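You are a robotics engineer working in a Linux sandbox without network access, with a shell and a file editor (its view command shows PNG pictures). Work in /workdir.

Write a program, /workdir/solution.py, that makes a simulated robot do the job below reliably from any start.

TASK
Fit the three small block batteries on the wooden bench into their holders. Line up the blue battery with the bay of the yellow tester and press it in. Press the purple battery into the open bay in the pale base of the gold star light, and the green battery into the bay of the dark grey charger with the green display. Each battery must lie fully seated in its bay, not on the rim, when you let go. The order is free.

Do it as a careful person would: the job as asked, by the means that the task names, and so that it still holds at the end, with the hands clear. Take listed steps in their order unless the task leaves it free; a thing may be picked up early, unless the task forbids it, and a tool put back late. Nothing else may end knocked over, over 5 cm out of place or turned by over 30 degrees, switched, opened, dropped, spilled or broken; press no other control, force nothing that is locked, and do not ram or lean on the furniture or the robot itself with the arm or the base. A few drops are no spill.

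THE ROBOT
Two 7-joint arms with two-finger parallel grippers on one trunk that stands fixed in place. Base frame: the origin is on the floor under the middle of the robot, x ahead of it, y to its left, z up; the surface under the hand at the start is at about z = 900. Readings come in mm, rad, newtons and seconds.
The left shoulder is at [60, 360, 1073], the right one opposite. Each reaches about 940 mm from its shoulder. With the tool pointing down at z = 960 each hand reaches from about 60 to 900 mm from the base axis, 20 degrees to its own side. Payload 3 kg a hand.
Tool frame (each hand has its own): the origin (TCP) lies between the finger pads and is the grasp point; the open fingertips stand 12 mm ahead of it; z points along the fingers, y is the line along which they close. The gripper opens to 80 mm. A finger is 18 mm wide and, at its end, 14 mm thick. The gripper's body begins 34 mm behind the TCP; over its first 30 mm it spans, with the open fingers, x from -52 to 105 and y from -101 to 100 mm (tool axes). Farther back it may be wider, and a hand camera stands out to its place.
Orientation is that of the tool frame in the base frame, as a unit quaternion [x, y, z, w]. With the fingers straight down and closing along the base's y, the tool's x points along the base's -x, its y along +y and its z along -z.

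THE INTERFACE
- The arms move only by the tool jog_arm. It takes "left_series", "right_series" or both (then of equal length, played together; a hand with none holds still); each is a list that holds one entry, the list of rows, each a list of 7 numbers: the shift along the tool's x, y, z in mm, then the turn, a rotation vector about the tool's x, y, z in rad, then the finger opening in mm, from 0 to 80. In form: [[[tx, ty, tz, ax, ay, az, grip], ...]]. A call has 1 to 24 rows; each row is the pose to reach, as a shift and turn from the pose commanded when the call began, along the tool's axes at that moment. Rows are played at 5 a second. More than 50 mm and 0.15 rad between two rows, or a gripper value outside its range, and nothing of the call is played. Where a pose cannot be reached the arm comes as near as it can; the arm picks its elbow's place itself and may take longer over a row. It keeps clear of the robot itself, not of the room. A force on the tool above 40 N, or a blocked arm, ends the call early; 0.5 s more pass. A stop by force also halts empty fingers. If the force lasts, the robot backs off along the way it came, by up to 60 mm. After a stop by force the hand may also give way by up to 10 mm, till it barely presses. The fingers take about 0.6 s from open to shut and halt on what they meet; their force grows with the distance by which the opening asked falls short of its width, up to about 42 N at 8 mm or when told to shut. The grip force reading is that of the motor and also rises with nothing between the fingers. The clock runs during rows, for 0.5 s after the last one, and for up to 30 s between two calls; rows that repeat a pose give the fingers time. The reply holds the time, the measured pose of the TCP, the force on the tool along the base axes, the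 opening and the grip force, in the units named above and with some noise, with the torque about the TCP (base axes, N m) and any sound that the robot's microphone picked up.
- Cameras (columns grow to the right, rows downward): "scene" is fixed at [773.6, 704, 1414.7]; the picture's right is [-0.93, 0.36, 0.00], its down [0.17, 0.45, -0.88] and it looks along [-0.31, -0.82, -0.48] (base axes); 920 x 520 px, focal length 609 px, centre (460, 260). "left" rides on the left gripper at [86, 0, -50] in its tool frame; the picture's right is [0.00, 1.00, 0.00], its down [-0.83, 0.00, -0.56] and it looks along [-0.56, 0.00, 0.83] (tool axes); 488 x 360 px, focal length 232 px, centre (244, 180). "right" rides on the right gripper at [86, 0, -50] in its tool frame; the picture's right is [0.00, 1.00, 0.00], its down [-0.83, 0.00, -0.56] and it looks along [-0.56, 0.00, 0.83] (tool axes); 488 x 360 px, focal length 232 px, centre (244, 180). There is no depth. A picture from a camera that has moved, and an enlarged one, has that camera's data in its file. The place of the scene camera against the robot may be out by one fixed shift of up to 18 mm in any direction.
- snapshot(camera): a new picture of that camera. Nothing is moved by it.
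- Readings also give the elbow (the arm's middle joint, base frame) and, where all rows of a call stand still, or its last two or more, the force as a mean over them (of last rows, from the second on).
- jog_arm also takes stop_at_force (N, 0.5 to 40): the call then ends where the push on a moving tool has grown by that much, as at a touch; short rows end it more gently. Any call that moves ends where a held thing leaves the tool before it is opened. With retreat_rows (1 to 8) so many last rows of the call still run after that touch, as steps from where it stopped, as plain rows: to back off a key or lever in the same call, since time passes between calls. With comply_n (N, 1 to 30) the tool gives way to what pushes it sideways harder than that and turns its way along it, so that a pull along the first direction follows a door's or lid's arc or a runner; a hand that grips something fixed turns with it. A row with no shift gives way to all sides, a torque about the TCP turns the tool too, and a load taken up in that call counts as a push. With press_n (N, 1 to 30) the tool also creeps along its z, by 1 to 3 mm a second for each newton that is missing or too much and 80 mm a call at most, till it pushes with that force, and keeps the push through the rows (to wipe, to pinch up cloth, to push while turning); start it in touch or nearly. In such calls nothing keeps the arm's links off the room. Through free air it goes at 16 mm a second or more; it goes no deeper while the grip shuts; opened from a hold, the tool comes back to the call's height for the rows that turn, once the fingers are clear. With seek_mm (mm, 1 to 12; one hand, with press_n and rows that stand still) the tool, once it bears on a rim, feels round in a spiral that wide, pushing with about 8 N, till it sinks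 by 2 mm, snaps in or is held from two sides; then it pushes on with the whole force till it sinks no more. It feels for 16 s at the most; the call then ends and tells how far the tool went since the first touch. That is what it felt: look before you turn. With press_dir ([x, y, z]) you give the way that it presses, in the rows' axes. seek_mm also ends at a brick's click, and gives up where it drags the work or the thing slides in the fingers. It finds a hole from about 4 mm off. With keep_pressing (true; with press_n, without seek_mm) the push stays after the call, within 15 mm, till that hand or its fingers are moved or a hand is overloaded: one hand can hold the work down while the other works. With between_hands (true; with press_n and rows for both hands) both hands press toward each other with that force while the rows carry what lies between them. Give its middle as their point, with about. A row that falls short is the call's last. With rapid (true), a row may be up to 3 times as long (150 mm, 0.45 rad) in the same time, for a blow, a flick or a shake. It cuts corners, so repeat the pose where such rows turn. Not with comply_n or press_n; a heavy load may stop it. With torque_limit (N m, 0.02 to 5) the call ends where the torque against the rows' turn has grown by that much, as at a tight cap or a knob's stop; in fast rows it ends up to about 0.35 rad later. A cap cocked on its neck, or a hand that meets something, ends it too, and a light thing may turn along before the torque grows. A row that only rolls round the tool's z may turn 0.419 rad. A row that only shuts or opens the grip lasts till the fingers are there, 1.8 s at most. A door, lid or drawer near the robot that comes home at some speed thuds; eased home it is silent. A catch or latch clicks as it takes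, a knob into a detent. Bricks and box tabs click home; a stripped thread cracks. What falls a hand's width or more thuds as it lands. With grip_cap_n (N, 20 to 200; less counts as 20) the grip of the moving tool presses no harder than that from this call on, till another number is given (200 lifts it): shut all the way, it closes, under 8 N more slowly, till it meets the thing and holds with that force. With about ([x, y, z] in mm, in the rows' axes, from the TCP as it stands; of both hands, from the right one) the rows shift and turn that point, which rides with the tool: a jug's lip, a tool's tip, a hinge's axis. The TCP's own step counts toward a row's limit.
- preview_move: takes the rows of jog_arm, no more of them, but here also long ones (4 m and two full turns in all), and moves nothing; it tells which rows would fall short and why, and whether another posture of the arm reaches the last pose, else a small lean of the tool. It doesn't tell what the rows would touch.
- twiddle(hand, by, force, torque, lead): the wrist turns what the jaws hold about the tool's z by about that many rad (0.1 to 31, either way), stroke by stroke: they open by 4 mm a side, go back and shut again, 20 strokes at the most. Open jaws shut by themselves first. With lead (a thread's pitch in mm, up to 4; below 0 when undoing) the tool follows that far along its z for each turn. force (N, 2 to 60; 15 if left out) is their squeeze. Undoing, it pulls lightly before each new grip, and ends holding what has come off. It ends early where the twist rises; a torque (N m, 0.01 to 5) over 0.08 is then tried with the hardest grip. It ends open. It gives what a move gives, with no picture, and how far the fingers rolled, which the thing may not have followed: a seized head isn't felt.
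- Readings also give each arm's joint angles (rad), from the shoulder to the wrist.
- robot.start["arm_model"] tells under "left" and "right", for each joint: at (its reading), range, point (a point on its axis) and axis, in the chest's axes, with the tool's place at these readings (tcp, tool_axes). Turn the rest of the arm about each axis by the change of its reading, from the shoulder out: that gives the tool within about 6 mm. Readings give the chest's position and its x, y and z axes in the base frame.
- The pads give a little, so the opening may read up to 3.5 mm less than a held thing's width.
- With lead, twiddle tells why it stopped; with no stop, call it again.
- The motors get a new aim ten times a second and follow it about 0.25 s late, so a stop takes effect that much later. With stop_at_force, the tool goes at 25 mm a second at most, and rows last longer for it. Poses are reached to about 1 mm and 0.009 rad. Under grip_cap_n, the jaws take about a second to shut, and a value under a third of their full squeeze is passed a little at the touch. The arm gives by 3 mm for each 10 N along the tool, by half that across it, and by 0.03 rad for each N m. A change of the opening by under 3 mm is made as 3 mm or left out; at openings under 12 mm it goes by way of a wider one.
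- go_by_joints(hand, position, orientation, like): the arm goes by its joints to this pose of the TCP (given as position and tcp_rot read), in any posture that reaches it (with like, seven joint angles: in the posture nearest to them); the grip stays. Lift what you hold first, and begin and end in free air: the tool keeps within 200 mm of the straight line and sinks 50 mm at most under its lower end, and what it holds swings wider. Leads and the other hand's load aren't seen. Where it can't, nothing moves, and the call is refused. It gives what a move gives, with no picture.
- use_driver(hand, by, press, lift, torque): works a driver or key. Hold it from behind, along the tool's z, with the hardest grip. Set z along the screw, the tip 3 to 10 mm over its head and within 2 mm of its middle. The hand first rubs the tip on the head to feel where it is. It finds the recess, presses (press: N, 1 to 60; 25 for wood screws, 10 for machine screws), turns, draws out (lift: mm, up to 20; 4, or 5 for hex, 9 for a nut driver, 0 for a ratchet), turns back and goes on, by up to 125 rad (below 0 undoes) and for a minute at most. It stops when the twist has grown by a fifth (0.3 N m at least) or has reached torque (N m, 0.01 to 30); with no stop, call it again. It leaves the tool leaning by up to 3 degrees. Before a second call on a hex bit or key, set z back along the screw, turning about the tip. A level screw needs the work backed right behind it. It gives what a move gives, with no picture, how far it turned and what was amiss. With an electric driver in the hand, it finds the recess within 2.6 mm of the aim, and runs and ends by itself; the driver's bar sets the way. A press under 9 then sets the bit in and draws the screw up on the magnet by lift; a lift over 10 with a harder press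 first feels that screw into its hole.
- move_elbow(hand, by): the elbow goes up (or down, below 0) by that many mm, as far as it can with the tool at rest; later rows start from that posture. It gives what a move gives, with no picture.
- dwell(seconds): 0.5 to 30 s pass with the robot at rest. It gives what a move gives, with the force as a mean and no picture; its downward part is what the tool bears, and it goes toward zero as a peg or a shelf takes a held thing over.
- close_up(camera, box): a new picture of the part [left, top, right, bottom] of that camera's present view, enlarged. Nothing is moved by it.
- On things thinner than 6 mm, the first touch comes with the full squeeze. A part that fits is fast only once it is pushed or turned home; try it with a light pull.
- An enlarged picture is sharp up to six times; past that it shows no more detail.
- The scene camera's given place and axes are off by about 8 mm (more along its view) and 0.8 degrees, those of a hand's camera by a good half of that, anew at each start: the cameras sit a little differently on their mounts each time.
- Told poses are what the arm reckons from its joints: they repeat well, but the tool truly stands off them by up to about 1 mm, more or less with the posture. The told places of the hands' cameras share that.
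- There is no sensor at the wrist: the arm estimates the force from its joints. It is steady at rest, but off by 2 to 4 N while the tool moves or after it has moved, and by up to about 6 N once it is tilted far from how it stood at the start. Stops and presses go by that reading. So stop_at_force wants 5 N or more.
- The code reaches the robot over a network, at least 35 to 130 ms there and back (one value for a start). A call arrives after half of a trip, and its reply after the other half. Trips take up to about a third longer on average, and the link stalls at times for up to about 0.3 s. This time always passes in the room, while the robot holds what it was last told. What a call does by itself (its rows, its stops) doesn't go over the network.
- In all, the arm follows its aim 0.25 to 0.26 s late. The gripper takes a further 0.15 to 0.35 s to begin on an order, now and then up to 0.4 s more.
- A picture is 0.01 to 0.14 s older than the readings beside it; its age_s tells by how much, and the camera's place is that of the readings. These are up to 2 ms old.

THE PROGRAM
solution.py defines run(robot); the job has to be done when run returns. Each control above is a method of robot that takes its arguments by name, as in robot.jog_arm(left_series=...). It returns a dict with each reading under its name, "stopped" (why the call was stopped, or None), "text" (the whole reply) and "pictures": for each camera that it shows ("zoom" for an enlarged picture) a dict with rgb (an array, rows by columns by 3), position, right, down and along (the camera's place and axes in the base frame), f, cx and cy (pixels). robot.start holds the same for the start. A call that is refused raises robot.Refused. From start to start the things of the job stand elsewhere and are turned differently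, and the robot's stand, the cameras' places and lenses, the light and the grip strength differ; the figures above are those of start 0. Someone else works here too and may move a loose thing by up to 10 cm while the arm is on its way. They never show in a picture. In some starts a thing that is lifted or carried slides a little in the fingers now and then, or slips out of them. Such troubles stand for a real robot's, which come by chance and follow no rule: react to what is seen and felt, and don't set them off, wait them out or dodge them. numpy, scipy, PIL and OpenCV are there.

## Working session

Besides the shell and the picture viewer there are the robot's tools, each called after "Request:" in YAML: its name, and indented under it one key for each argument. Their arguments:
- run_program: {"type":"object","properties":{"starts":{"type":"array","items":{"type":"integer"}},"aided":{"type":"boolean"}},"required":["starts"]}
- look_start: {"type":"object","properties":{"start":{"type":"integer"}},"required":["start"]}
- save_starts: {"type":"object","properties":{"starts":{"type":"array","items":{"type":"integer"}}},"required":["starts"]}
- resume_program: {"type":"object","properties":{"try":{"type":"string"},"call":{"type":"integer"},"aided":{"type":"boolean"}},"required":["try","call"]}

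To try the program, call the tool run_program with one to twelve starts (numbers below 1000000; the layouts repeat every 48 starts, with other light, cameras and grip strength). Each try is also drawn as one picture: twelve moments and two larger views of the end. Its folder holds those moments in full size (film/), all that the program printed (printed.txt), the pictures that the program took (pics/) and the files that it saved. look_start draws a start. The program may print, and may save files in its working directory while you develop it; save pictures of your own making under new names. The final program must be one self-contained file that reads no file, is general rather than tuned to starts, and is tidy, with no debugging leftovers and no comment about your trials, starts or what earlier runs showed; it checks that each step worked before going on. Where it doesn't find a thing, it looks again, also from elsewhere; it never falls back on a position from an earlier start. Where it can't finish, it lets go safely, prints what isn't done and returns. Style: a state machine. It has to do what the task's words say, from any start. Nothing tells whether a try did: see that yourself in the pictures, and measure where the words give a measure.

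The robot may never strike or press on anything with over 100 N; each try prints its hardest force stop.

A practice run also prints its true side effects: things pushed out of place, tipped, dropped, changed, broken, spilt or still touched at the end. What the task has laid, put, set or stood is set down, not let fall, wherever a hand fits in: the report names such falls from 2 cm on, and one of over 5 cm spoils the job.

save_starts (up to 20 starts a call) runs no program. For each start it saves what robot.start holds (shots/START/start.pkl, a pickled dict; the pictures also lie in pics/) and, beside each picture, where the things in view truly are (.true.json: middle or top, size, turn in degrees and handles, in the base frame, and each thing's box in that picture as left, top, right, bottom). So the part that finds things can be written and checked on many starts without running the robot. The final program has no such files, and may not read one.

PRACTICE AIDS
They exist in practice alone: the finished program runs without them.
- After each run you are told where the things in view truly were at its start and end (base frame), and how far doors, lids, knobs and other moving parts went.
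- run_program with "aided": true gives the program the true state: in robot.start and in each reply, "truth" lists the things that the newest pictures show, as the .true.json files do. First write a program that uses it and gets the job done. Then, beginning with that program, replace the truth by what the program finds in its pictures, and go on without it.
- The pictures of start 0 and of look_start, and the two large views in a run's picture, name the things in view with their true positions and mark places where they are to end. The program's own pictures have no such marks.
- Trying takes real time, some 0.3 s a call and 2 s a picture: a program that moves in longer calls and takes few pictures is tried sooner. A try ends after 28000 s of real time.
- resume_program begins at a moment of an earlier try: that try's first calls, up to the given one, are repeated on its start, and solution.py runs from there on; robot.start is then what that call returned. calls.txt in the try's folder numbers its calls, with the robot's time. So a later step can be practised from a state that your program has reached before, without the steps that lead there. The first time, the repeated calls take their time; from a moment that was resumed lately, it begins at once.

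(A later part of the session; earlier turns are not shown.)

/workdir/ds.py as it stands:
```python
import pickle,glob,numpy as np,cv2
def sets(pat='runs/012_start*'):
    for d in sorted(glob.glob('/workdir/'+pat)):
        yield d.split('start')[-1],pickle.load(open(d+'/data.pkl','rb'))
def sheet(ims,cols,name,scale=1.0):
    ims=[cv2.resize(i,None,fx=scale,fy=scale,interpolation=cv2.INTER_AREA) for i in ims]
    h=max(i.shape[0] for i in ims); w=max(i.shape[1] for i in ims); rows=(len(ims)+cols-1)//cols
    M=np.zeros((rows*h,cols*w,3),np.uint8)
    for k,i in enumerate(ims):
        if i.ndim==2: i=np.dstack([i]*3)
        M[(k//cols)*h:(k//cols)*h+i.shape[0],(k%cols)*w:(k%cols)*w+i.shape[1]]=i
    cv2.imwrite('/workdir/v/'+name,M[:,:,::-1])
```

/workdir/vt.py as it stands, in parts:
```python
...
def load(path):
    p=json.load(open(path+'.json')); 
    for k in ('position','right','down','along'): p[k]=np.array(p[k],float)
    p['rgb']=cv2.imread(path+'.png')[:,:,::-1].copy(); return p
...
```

View /workdir/v/a.png

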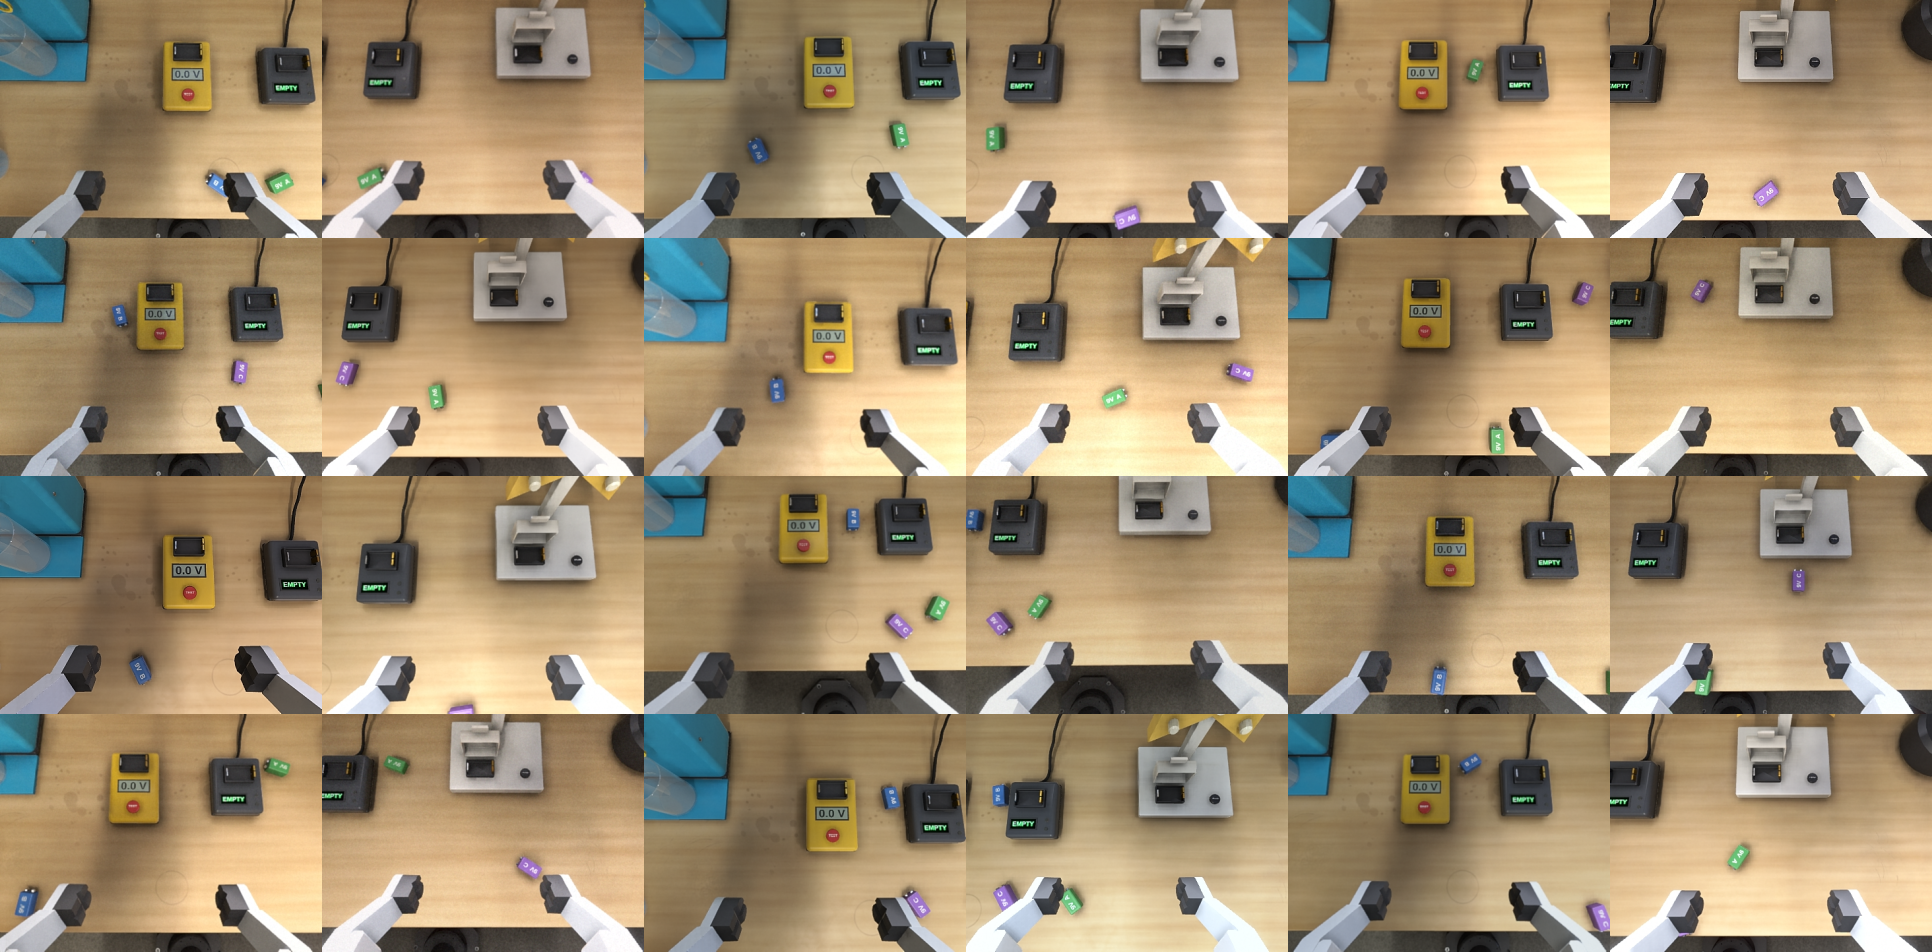

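```bash
cd /workdir; python3 - <<'E'
from ds import *
S=list(sets())
ims=[]
for s,D in S[:4]:
    ims+= [p['rgb'] for p in D['pics'] if p['kind']=='fingers'][:3]+[p['rgb'] for p in D['pics'] if p['kind']=='bay']
sheet(ims,6,'a.png',0.66)
for s,D in S:
    print(s,[ (p['side'][0],round(p['f']),p['w']) for p in D['pics'] if p['kind'] in('survey',)], [np.round(p['tR'].T@(p['position']-p['tp']),1).tolist() for p in D['pics'] if p['kind']=='survey'],[np.round(p['tR'].T@(p['along']),3).tolist() for p in D['pics'] if p['kind']=='survey'][0])
E
```

```text
50 [('l', 232, 80.0), ('r', 232, 80.0)] [[85.7, -0.9, -49.9], [86.6, -0.9, -50.1]] [-0.561, 0.002, 0.828]
53 [('l', 232, 80.1), ('r', 232, 80.1)] [[85.6, -0.3, -51.1], [85.5, -0.1, -50.5]] [-0.56, -0.002, 0.828]
56 [('l', 232, 80.0), ('r', 232, 80.0)] [[86.4, -0.2, -49.8], [86.3, 0.4, -49.9]] [-0.562, 0.0, 0.827]
59 [('l', 232, 80.0), ('r', 232, 80.0)] [[84.5, -0.2, -48.6], [85.9, 0.3, -50.6]] [-0.563, -0.001, 0.827]
62 [('l', 232, 80.0), ('r', 232, 80.0)] [[86.0, -1.2, -50.2], [86.8, 0.6, -49.6]] [-0.562, -0.001, 0.827]
64 [('l', 232, 80.0), ('r', 232, 80.0)] [[85.5, -0.6, -50.9], [86.0, -0.3, -50.5]] [-0.562, 0.001, 0.827]
69 [('l', 232, 80.0), ('r', 232, 80.0)] [[86.6, -0.3, -49.4], [86.5, 0.8, -49.9]] [-0.562, -0.002, 0.827]
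71 [('l', 232, 80.0), ('r', 232, 80.0)] [[86.4, -0.7, -49.9], [87.1, 0.6, -50.1]] [-0.562, 0.002, 0.827]
73 [('l', 232, 80.1), ('r', 232, 80.1)] [[85.8, 0.5, -50.2], [85.8, -0.1, -50.9]] [-0.564, -0.0, 0.826]
81 [('l', 232, 80.0), ('r', 232, 80.0)] [[86.6, -0.1, -49.8], [86.2, 0.7, -50.1]] [-0.563, -0.0, 0.827]
87 [('l', 232, 79.9), ('r', 232, 79.9)] [[86.2, -0.1, -50.0], [85.4, -0.0, -50.5]] [-0.562, -0.001, 0.827]
93 [('l', 232, 79.9), ('r', 232, 79.9)] [[85.5, -0.8, -50.8], [86.0, -0.9, -50.6]] [-0.564, 0.0, 0.826]
```

View /workdir/v/a.png

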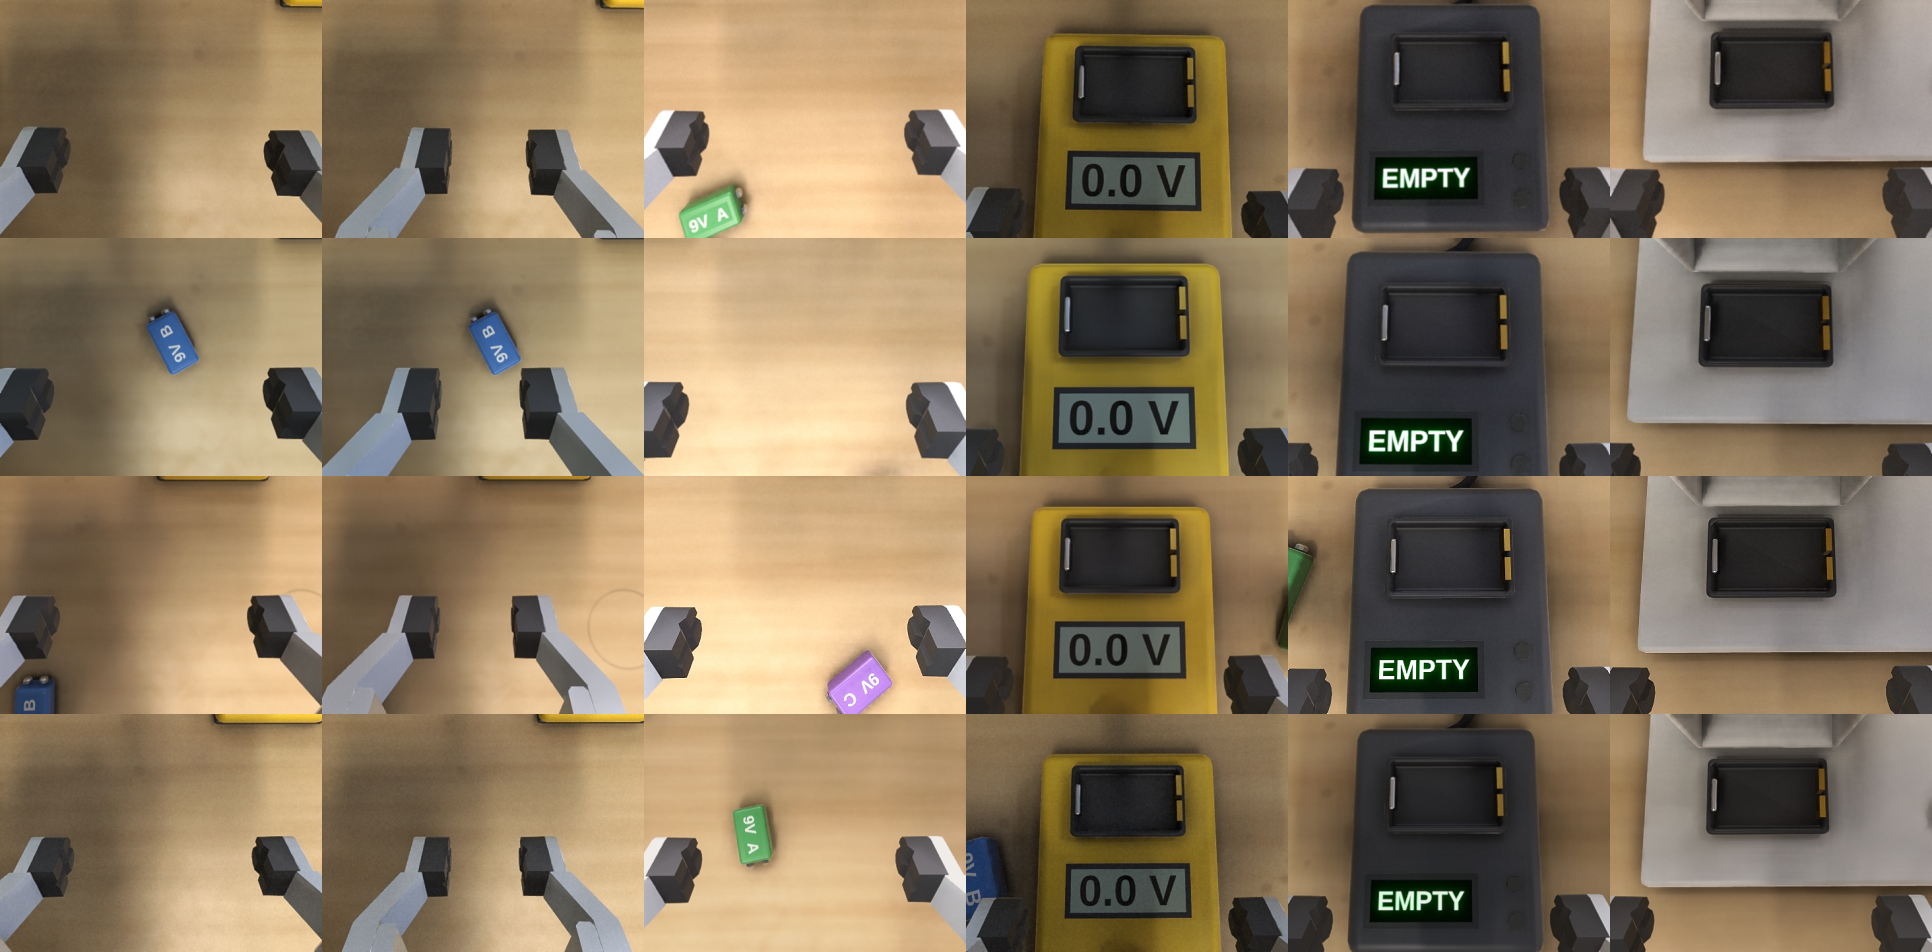

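```bash
cd /workdir; cat > fitdev.py <<'E'
import numpy as np, cv2
from scipy.spatial.transform import Rotation as Rot
from scipy.optimize import least_squares
from scipy.ndimage import map_coordinates
class View:
    def __init__(s,pic,fix=np.zeros(6)):
        ax=np.stack([pic['right'],pic['down'],pic['along']],1)
        s.origin=pic['position']+ax@fix[:3]; s.axes=ax@Rot.from_rotvec(fix[3:]).as_matrix()
        s.f=pic['f']; s.c=np.array([pic['cx'],pic['cy']])-0.5; s.rgb=pic['rgb']
    def project(s,P):
        q=(P-s.origin)@s.axes
        return s.c+s.f*q[...,:2]/q[...,2:]
    def rect(s,c,ex,ey,hw,hh,res,img=None):
        a=np.arange(-hw,hw+1e-6,res); b=np.arange(-hh,hh+1e-6,res)
        P=np.array(c,float)+a[None,:,None]*np.array(ex,float)+b[:,None,None]*np.array(ey,float)
        uv=s.project(P).astype(np.float32)
        return cv2.remap(s.rgb if img is None else img,uv[...,0],uv[...,1],cv2.INTER_LINEAR)
def sample(img,uv):
    return map_coordinates(img,[uv[...,1],uv[...,0]],order=1,cval=np.nan)
MOUNT_P=np.array([86,0,-50.]); a=np.radians(34.2)
MOUNT_R=np.array([[0,-np.cos(a),-np.sin(a)],[1,0,0],[0,-np.sin(a),np.cos(a)]])
def toolpic(p):
    q=dict(p); q['position']=MOUNT_P; q['right'],q['down'],q['along']=MOUNT_R.T; return q
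E
python3 - <<'E'
from ds import *
from fitdev import *
S=list(sets())
s,D=S[2]
P=[p for p in D['pics'] if p['kind']=='fingers']
ims=[]
for p in (P[0],P[1],P[3]):
    im=cv2.resize(p['rgb'][150:330],None,fx=3,fy=3,interpolation=cv2.INTER_CUBIC); im=(255*(im/255.)**0.7).astype(np.uint8)
    ims.append(im); print(p['f'],p['cx'],p['cy'],p['w'])
sheet(ims[:2],1,'a.png')
import pickle
for s in (0,1,2,3):
    d=pickle.load(open(f'shots/{s}/start.pkl','rb'))
    for h in('left','right'):
        R=Rot.from_quat(d[h+'_tcp_rot']).as_matrix(); p=d['pictures'][h]
        print(np.round(R.T@(p['position']-d[h+'_position']),1),np.round(R.T@p['along'],4),end='; ')
E
```

```text
383.8 244.8 62.8 80.0
383.8 244.8 62.8 30.1
383.8 244.8 62.8 30.1
[ 85.9  -0.5 -50.1] [-0.5623  0.0009  0.8269]; [ 86.1  -0.2 -50.4] [-0.5624 -0.0009  0.8269]; [ 86.   -1.2 -50.2] [-5.628e-01  8.000e-04  8.266e-01]; [ 86.6  -0.2 -50.3] [-5.628e-01  2.000e-04  8.266e-01]; [ 86.7  -0.5 -50.3] [-0.5641  0.0011  0.8258]; [ 86.8   0.  -50.2] [-5.635e-01  4.000e-04  8.261e-01]; [ 85.8   0.6 -50. ] [-5.642e-01 -3.000e-04  8.256e-01]; [ 85.6  -0.1 -50.4] [-0.563   0.      0.8265]; 
```

View /workdir/v/a.png

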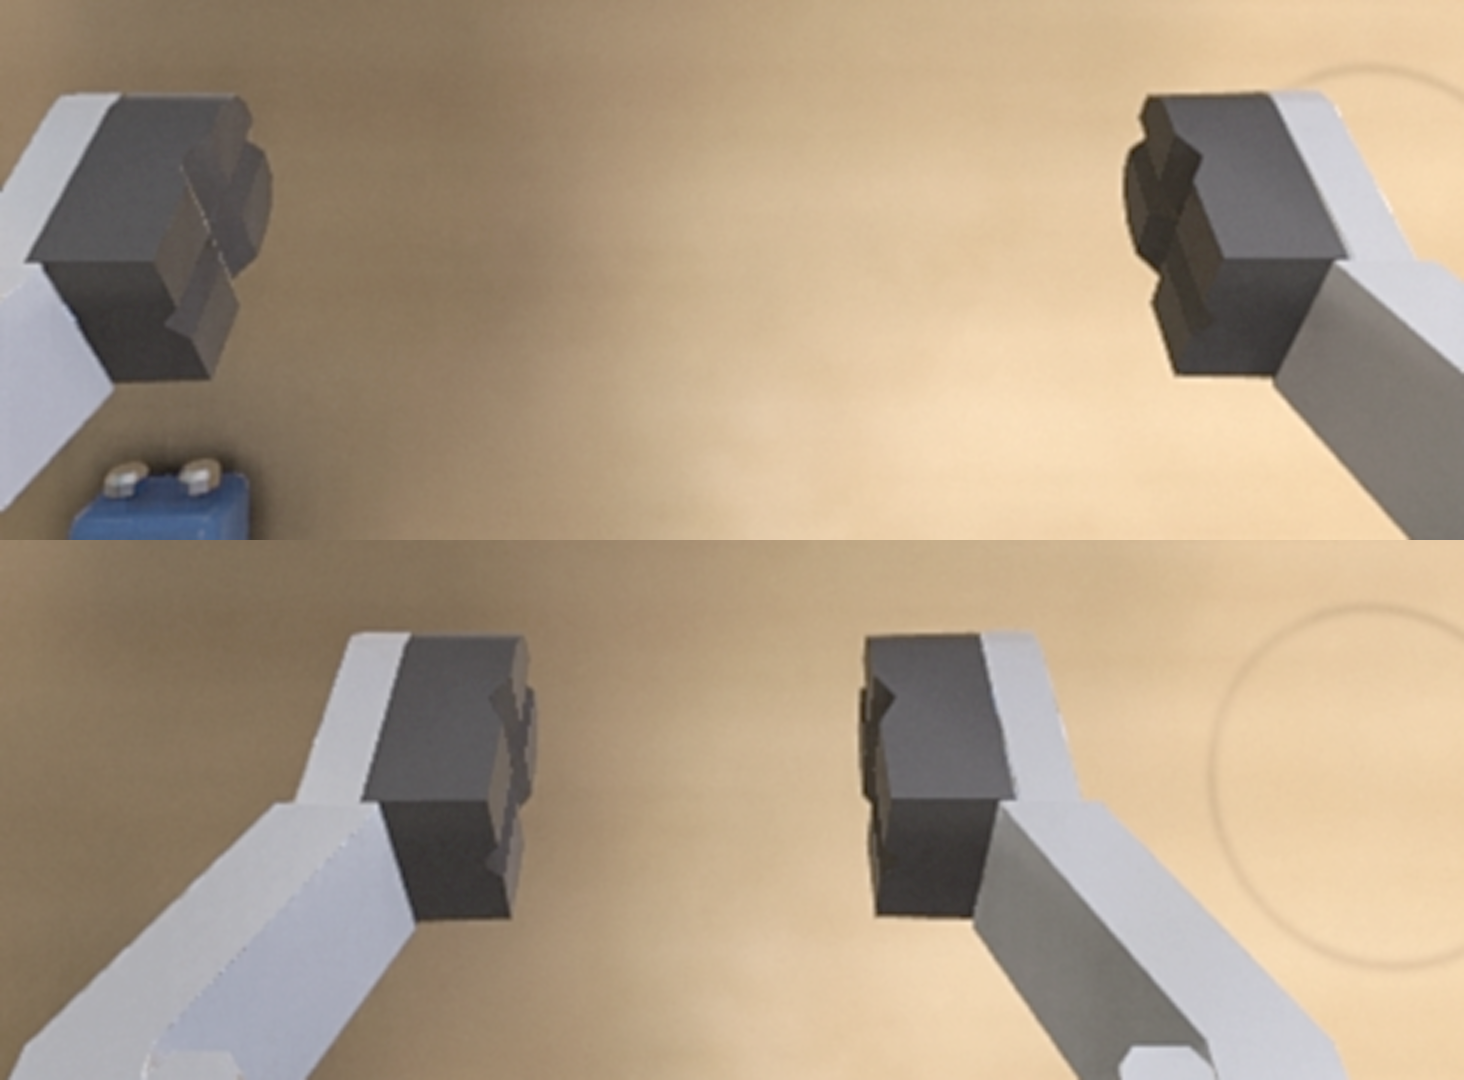

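```bash
cd /workdir && ls && echo ---- && cat lib1.py && echo ---- && cat fitdev.py && echo ---- && cat ds.py && echo ---- && cat solution.py
```

```text
__pycache__
ds.py
fitdev.py
lib0.py
lib1.py
mont.py
mrun.py
pics
runs
shots
solution.py
start0
tab.py
v
vt.py
----
import numpy as np, json
from scipy.spatial.transform import Rotation as Rot
def log(*a):
    with open('log.txt','a') as f: print(*a,file=f)
def axes(yaw,tilt):
    a,t=np.radians([yaw,tilt]); e=np.array([np.cos(a),np.sin(a),0]); up=np.array([0,0,1.])
    x=np.cos(t)*e+np.sin(t)*up; z=np.sin(t)*e-np.cos(t)*up
    return np.stack([x,np.cross(z,x),z],1)
class Hand:
    def __init__(s,robot,side):
        s.r=robot; s.side=side; s.read(robot.start); s.grip=80
        s.cp,s.cR=s.p,s.R; s.pose=np.array([*s.p,180 if side=='left' else -180,0.])
    def read(s,o):
        s.o=o; s.p=np.array(o[s.side+'_position']); s.R=Rot.from_quat(o[s.side+'_tcp_rot']).as_matrix()
    def go(s,pose,grip=None,step=45):
        if grip is not None: s.grip=grip
        pose=np.array(pose,float); d=pose-s.pose
        n=max(1,int(np.ceil(max(np.linalg.norm(d[:3])/step,np.hypot(d[3],d[4])/8))))
        way=[s.pose+d*k/n for k in range(1,n+1)]
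        for i in range(0,n,20):
            w=way[i:i+20]
            rows=[[*map(float,s.cR.T@(q[:3]-s.cp)),*map(float,Rot.from_matrix(s.cR.T@axes(*q[3:])).as_rotvec()),s.grip] for q in w]
            o=s.r.jog_arm(**{s.side+'_series':[rows]}); s.read(o)
            s.pose=w[-1]; s.cp,s.cR=w[-1][:3],axes(*w[-1][3:])
            if o['stopped'] or 'out of reach' in o['text']:
                log('trouble',pose,o['text']); s.cp,s.cR=s.p,s.R; s.pose=np.array([*s.p,*w[-1][3:]]); return False
        log(s.side,np.round(pose),np.round(s.p-s.cp,1),round(np.linalg.norm(Rot.from_matrix(s.R.T@s.cR).as_rotvec()),3),o[s.side+'_joint angles'])
        return True
    def cam(s):
        st=s.r.start['pictures'][s.side]
        return dict(position=s.p+s.R@np.array([86,0,-50.]),right=s.R@np.array([0,1,0.]),down=s.R@np.array([-0.827,0,-0.562]),along=s.R@np.array([-0.562,0,0.827]),f=st['f'],cx=st['cx'],cy=st['cy'])
    def zoom(s,P,half):
        pic=s.cam(); d=np.array(P,float)-pic['position']; z=d@pic['along']
        u,v=pic['cx']+pic['f']*(d@pic['right'])/z,pic['cy']+pic['f']*(d@pic['down'])/z
        h=min(180,max(30,half*pic['f']/z)); w=h*488/360
        if not(0<u<488 and 0<v<360): return None
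        u=np.clip(u,w,488-w); v=np.clip(v,h,360-h)
        return s.r.close_up(camera=s.side,box=[int(u-w),int(v-h),int(u+w),int(v+h)])['pictures']['zoom']
----
import numpy as np, cv2
from scipy.spatial.transform import Rotation as Rot
from scipy.optimize import least_squares
from scipy.ndimage import map_coordinates
class View:
    def __init__(s,pic,fix=np.zeros(6)):
        ax=np.stack([pic['right'],pic['down'],pic['along']],1)
        s.origin=pic['position']+ax@fix[:3]; s.axes=ax@Rot.from_rotvec(fix[3:]).as_matrix()
        s.f=pic['f']; s.c=np.array([pic['cx'],pic['cy']])-0.5; s.rgb=pic['rgb']
    def project(s,P):
        q=(P-s.origin)@s.axes
        return s.c+s.f*q[...,:2]/q[...,2:]
    def rect(s,c,ex,ey,hw,hh,res,img=None):
        a=np.arange(-hw,hw+1e-6,res); b=np.arange(-hh,hh+1e-6,res)
        P=np.array(c,float)+a[None,:,None]*np.array(ex,float)+b[:,None,None]*np.array(ey,float)
        uv=s.project(P).astype(np.float32)
        return cv2.remap(s.rgb if img is None else img,uv[...,0],uv[...,1],cv2.INTER_LINEAR)
def sample(img,uv):
    return map_coordinates(img,[uv[...,1],uv[...,0]],order=1,cval=np.nan)
MOUNT_P=np.array([86,0,-50.]); a=np.radians(34.2)
MOUNT_R=np.array([[0,-np.cos(a),-np.sin(a)],[1,0,0],[0,-np.sin(a),np.cos(a)]])
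def toolpic(p):
    q=dict(p); q['position']=MOUNT_P; q['right'],q['down'],q['along']=MOUNT_R.T; return q
----
import pickle,glob,numpy as np,cv2
def sets(pat='runs/012_start*'):
    for d in sorted(glob.glob('/workdir/'+pat)):
        yield d.split('start')[-1],pickle.load(open(d+'/data.pkl','rb'))
def sheet(ims,cols,name,scale=1.0):
    ims=[cv2.resize(i,None,fx=scale,fy=scale,interpolation=cv2.INTER_AREA) for i in ims]
    h=max(i.shape[0] for i in ims); w=max(i.shape[1] for i in ims); rows=(len(ims)+cols-1)//cols
    M=np.zeros((rows*h,cols*w,3),np.uint8)
    for k,i in enumerate(ims):
        if i.ndim==2: i=np.dstack([i]*3)
        M[(k//cols)*h:(k//cols)*h+i.shape[0],(k%cols)*w:(k%cols)*w+i.shape[1]]=i
    cv2.imwrite('/workdir/v/'+name,M[:,:,::-1])
----
import sys,pickle; sys.path.insert(0,'/workdir')
from lib1 import *
def run(robot):
    T={}
    for t in robot.start['truth']: T.setdefault(t['name'],[]).append(t)
    bays=dict(blue=T['battery tester bay'][0],purple=T['star light battery bay'][0],green=T['battery charger bay'][0])
    bats=dict(zip(('blue','purple','green'),T['rechargeable battery']))
    D=dict(bays=bays,bats=bats,pics=[])
    H={s:Hand(robot,s) for s in('left','right')}
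    def keep(kind,name,h,pic):
        if pic is not None: D['pics'].append(dict(kind=kind,name=name,side=h.side,tp=h.p,tR=h.R,w=h.o[h.side+'_gripper_width'],**pic))
    for s,h in H.items(): keep('start',None,h,robot.start['pictures'][s])
    for s,y in(('left',200),('right',-250)):
        h=H[s]; h.go([640,y,1130,0,42])
        keep('survey',None,h,robot.snapshot(camera=s)['pictures'][s])
    for c in bays:
        h=H['left' if bays[c]['top'][1]>0 else 'right']; keep('farbay',c,h,h.zoom(bays[c]['top'],60))
        h=H['left' if bats[c]['centre'][1]>0 else 'right']; keep('farbat',c,h,h.zoom(bats[c]['centre'],50))
    H['right'].go([500,-420,1150,0,42])
    for s,cols in(('left',['blue']),('right',['green','purple'])):
        h=H[s]
        for c in cols:
            b=bays[c]['top']
            h.go([b[0]-55,b[1],1030,0,42]); h.go([b[0]-55,b[1],b[2]+45,0,42]); keep('bay',c,h,h.zoom(np.array(b)+[-20,0,15],52))
            h.go([b[0]-55,b[1],1030,0,42])
            b=bats[c]['centre']
            if b[0]<740 and np.hypot(b[0]-60,b[1]-(360 if s=='left' else -360))<740:
                y=(bats[c]['yaw']%180)*(1 if s=='left' else -1) if s=='left' else -(-bats[c]['yaw']%180)
                h.go([b[0],b[1],1030,y,0]); h.go([b[0],b[1],975,y,0]); keep('bat',c,h,h.zoom(b,45)); h.go([b[0],b[1],1030,y,0])
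        h.go([640,300 if s=='left' else -200,1030,0,42]); keep('fingers',None,h,h.zoom(h.p,42))
        h.go(h.pose,grip=30); keep('fingers',None,h,h.zoom(h.p,42))
        h.go([500,420 if s=='left' else -420,1150,0,42],grip=80)
    pickle.dump(D,open('data.pkl','wb'))
```

```bash
cd /workdir && python -c "
from ds import *
ims=[]
for s,D in sets():
    P=[p for p in D['pics'] if p['kind']=='fingers']
    print(s,[(p['side'],p['w']) for p in P])
    ims+= [P[1]['rgb']]
sheet(ims,4,'a.png',0.8)
"; cat tab.py | head -30; ls runs
```

```text
50 [('left', 80.0), ('left', 30.2), ('right', 80.0), ('right', 30.0)]
53 [('left', 80.1), ('left', 29.8), ('right', 80.1), ('right', 30.3)]
56 [('left', 80.0), ('left', 30.1), ('right', 80.0), ('right', 30.1)]
59 [('left', 80.0), ('left', 30.1), ('right', 80.0), ('right', 30.3)]
62 [('left', 80.0), ('left', 29.5), ('right', 80.0), ('right', 30.1)]
64 [('left', 80.0), ('left', 29.9), ('right', 80.0), ('right', 29.9)]
69 [('left', 80.0), ('left', 30.0), ('right', 80.0), ('right', 29.8)]
71 [('left', 80.0), ('left', 29.7), ('right', 80.0), ('right', 30.1)]
73 [('left', 80.1), ('left', 30.3), ('right', 80.1), ('right', 29.4)]
81 [('left', 80.0), ('left', 29.5), ('right', 80.0), ('right', 30.4)]
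87 [('left', 79.9), ('left', 30.3), ('right', 79.9), ('right', 29.6)]
93 [('left', 79.9), ('left', 30.4), ('right', 79.9), ('right', 30.4)]
import json,pickle,glob
for s in range(48):
    th={}
    bats=[]
    for c in ['scene','left','right']:
        t=json.load(open(f'shots/{s}/pics/000_{c}.true.json'))['things']
        for x in t:
            if x['name']=='rechargeable battery':
                k=(tuple(x['centre']),x['yaw'],x['tilt'])
                if k not in bats: bats.append(k)
            else: th[x['name']]=x
    d=pickle.load(open(f'shots/{s}/start.pkl','rb'))
    f=lambda n: (th[n]['top'],th[n]['yaw']) if n in th else None
    print(s,'T',f('battery tester bay'),'C',f('battery charger bay'),'S',f('star light battery bay'))
    print('    ',bats, 'L',d['left_position'],'R',d['right_position'])
    extra=set(th)-{'battery tester bay','battery charger bay','star light battery bay','battery tester test key','star light battery lid','star marquee light','battery charger','battery tester','star marquee light power switch','hire bench second drawer'}
    if extra: print('    ',extra)
002_start1
005_start3
006_start47
007_start47
008_start47
009_start47
010_start47
011_start13
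012_start50
012_start53
012_start56
012_start59
012_start62
012_start64
012_start69
012_start71
012_start73
012_start81
012_start87
012_start93
```

View /workdir/v/a.png

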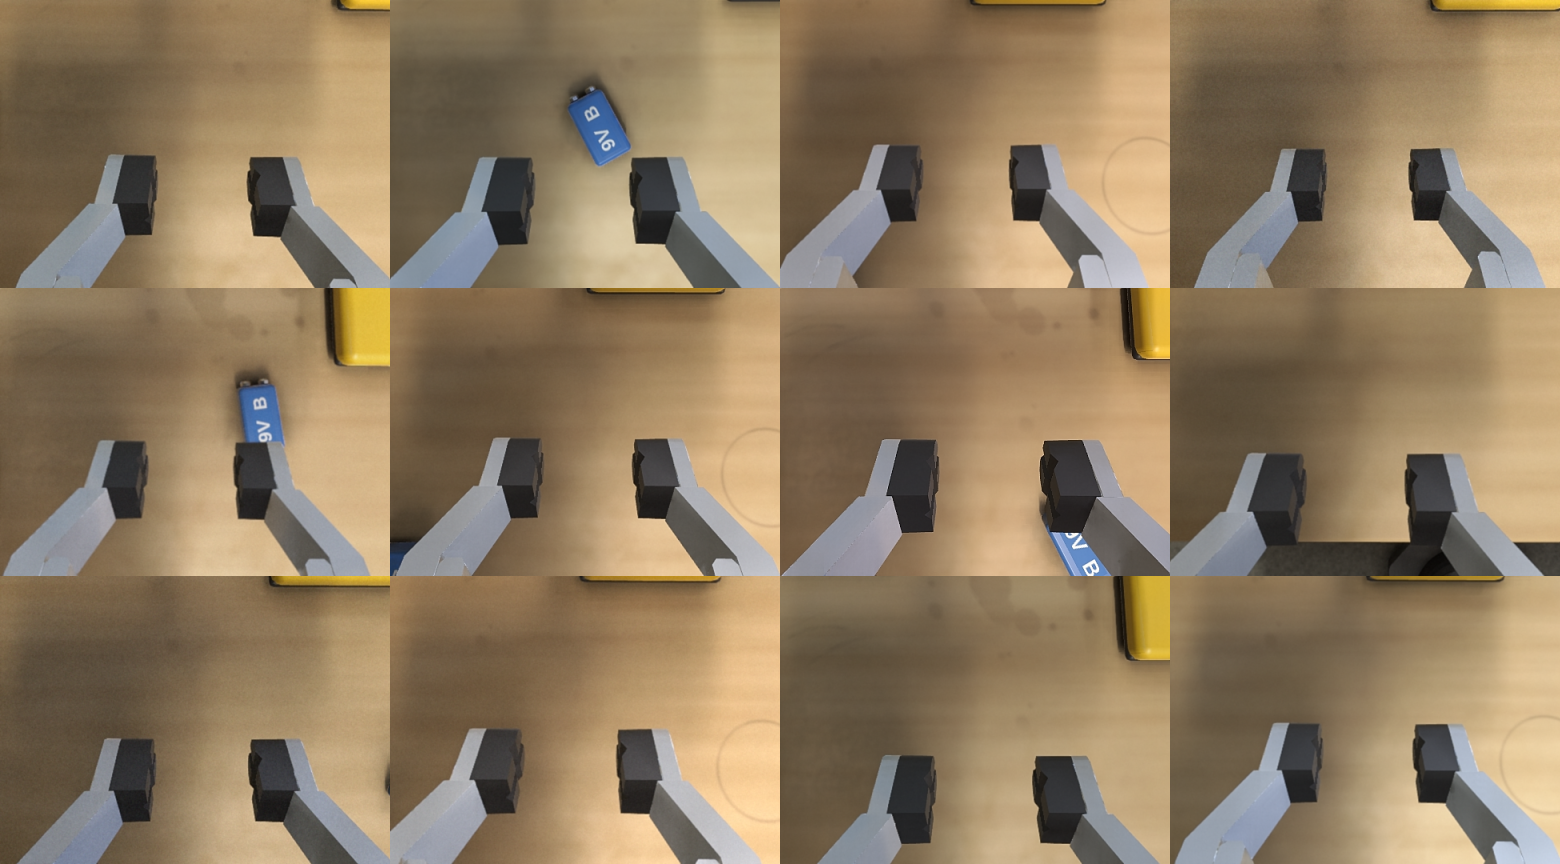

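```bash
cd /workdir && cat > t1.py <<'E'
from ds import *
from fitdev import *
S=dict(sets())
ims=[]
def pad(w,s):
    # delta, x, z
    V=[(0.6,8.0,10.5),(7.6,8.0,10.5),(7.6,8.75,-6),(5.5,8.75,-6),(5.5,-8.75,-6),(0.6,-8.75,-6),(0.6,-8.75,10.5)]
    return np.array([(x,s*(w/2+d),z) for d,x,z in V])
for st in('53','87'):
    p=[p for p in S[st]['pics'] if p['kind']=='fingers'][1]
    v=View(toolpic(p)); im=cv2.resize(p['rgb'][150:330,100:400],None,fx=5,fy=5,interpolation=cv2.INTER_CUBIC)
    im=(255*(im/255.)**0.7).astype(np.uint8)
    for s in(-1,1):
        uv=(v.project(pad(p['w'],s))-[100,150]+.5)*5
        cv2.polylines(im,[uv.astype(np.int32)],True,(255,0,0),1)
    ims.append(im)
sheet(ims,1,'a.png',0.8)
E
python t1.py
```

```text
(no output)
```

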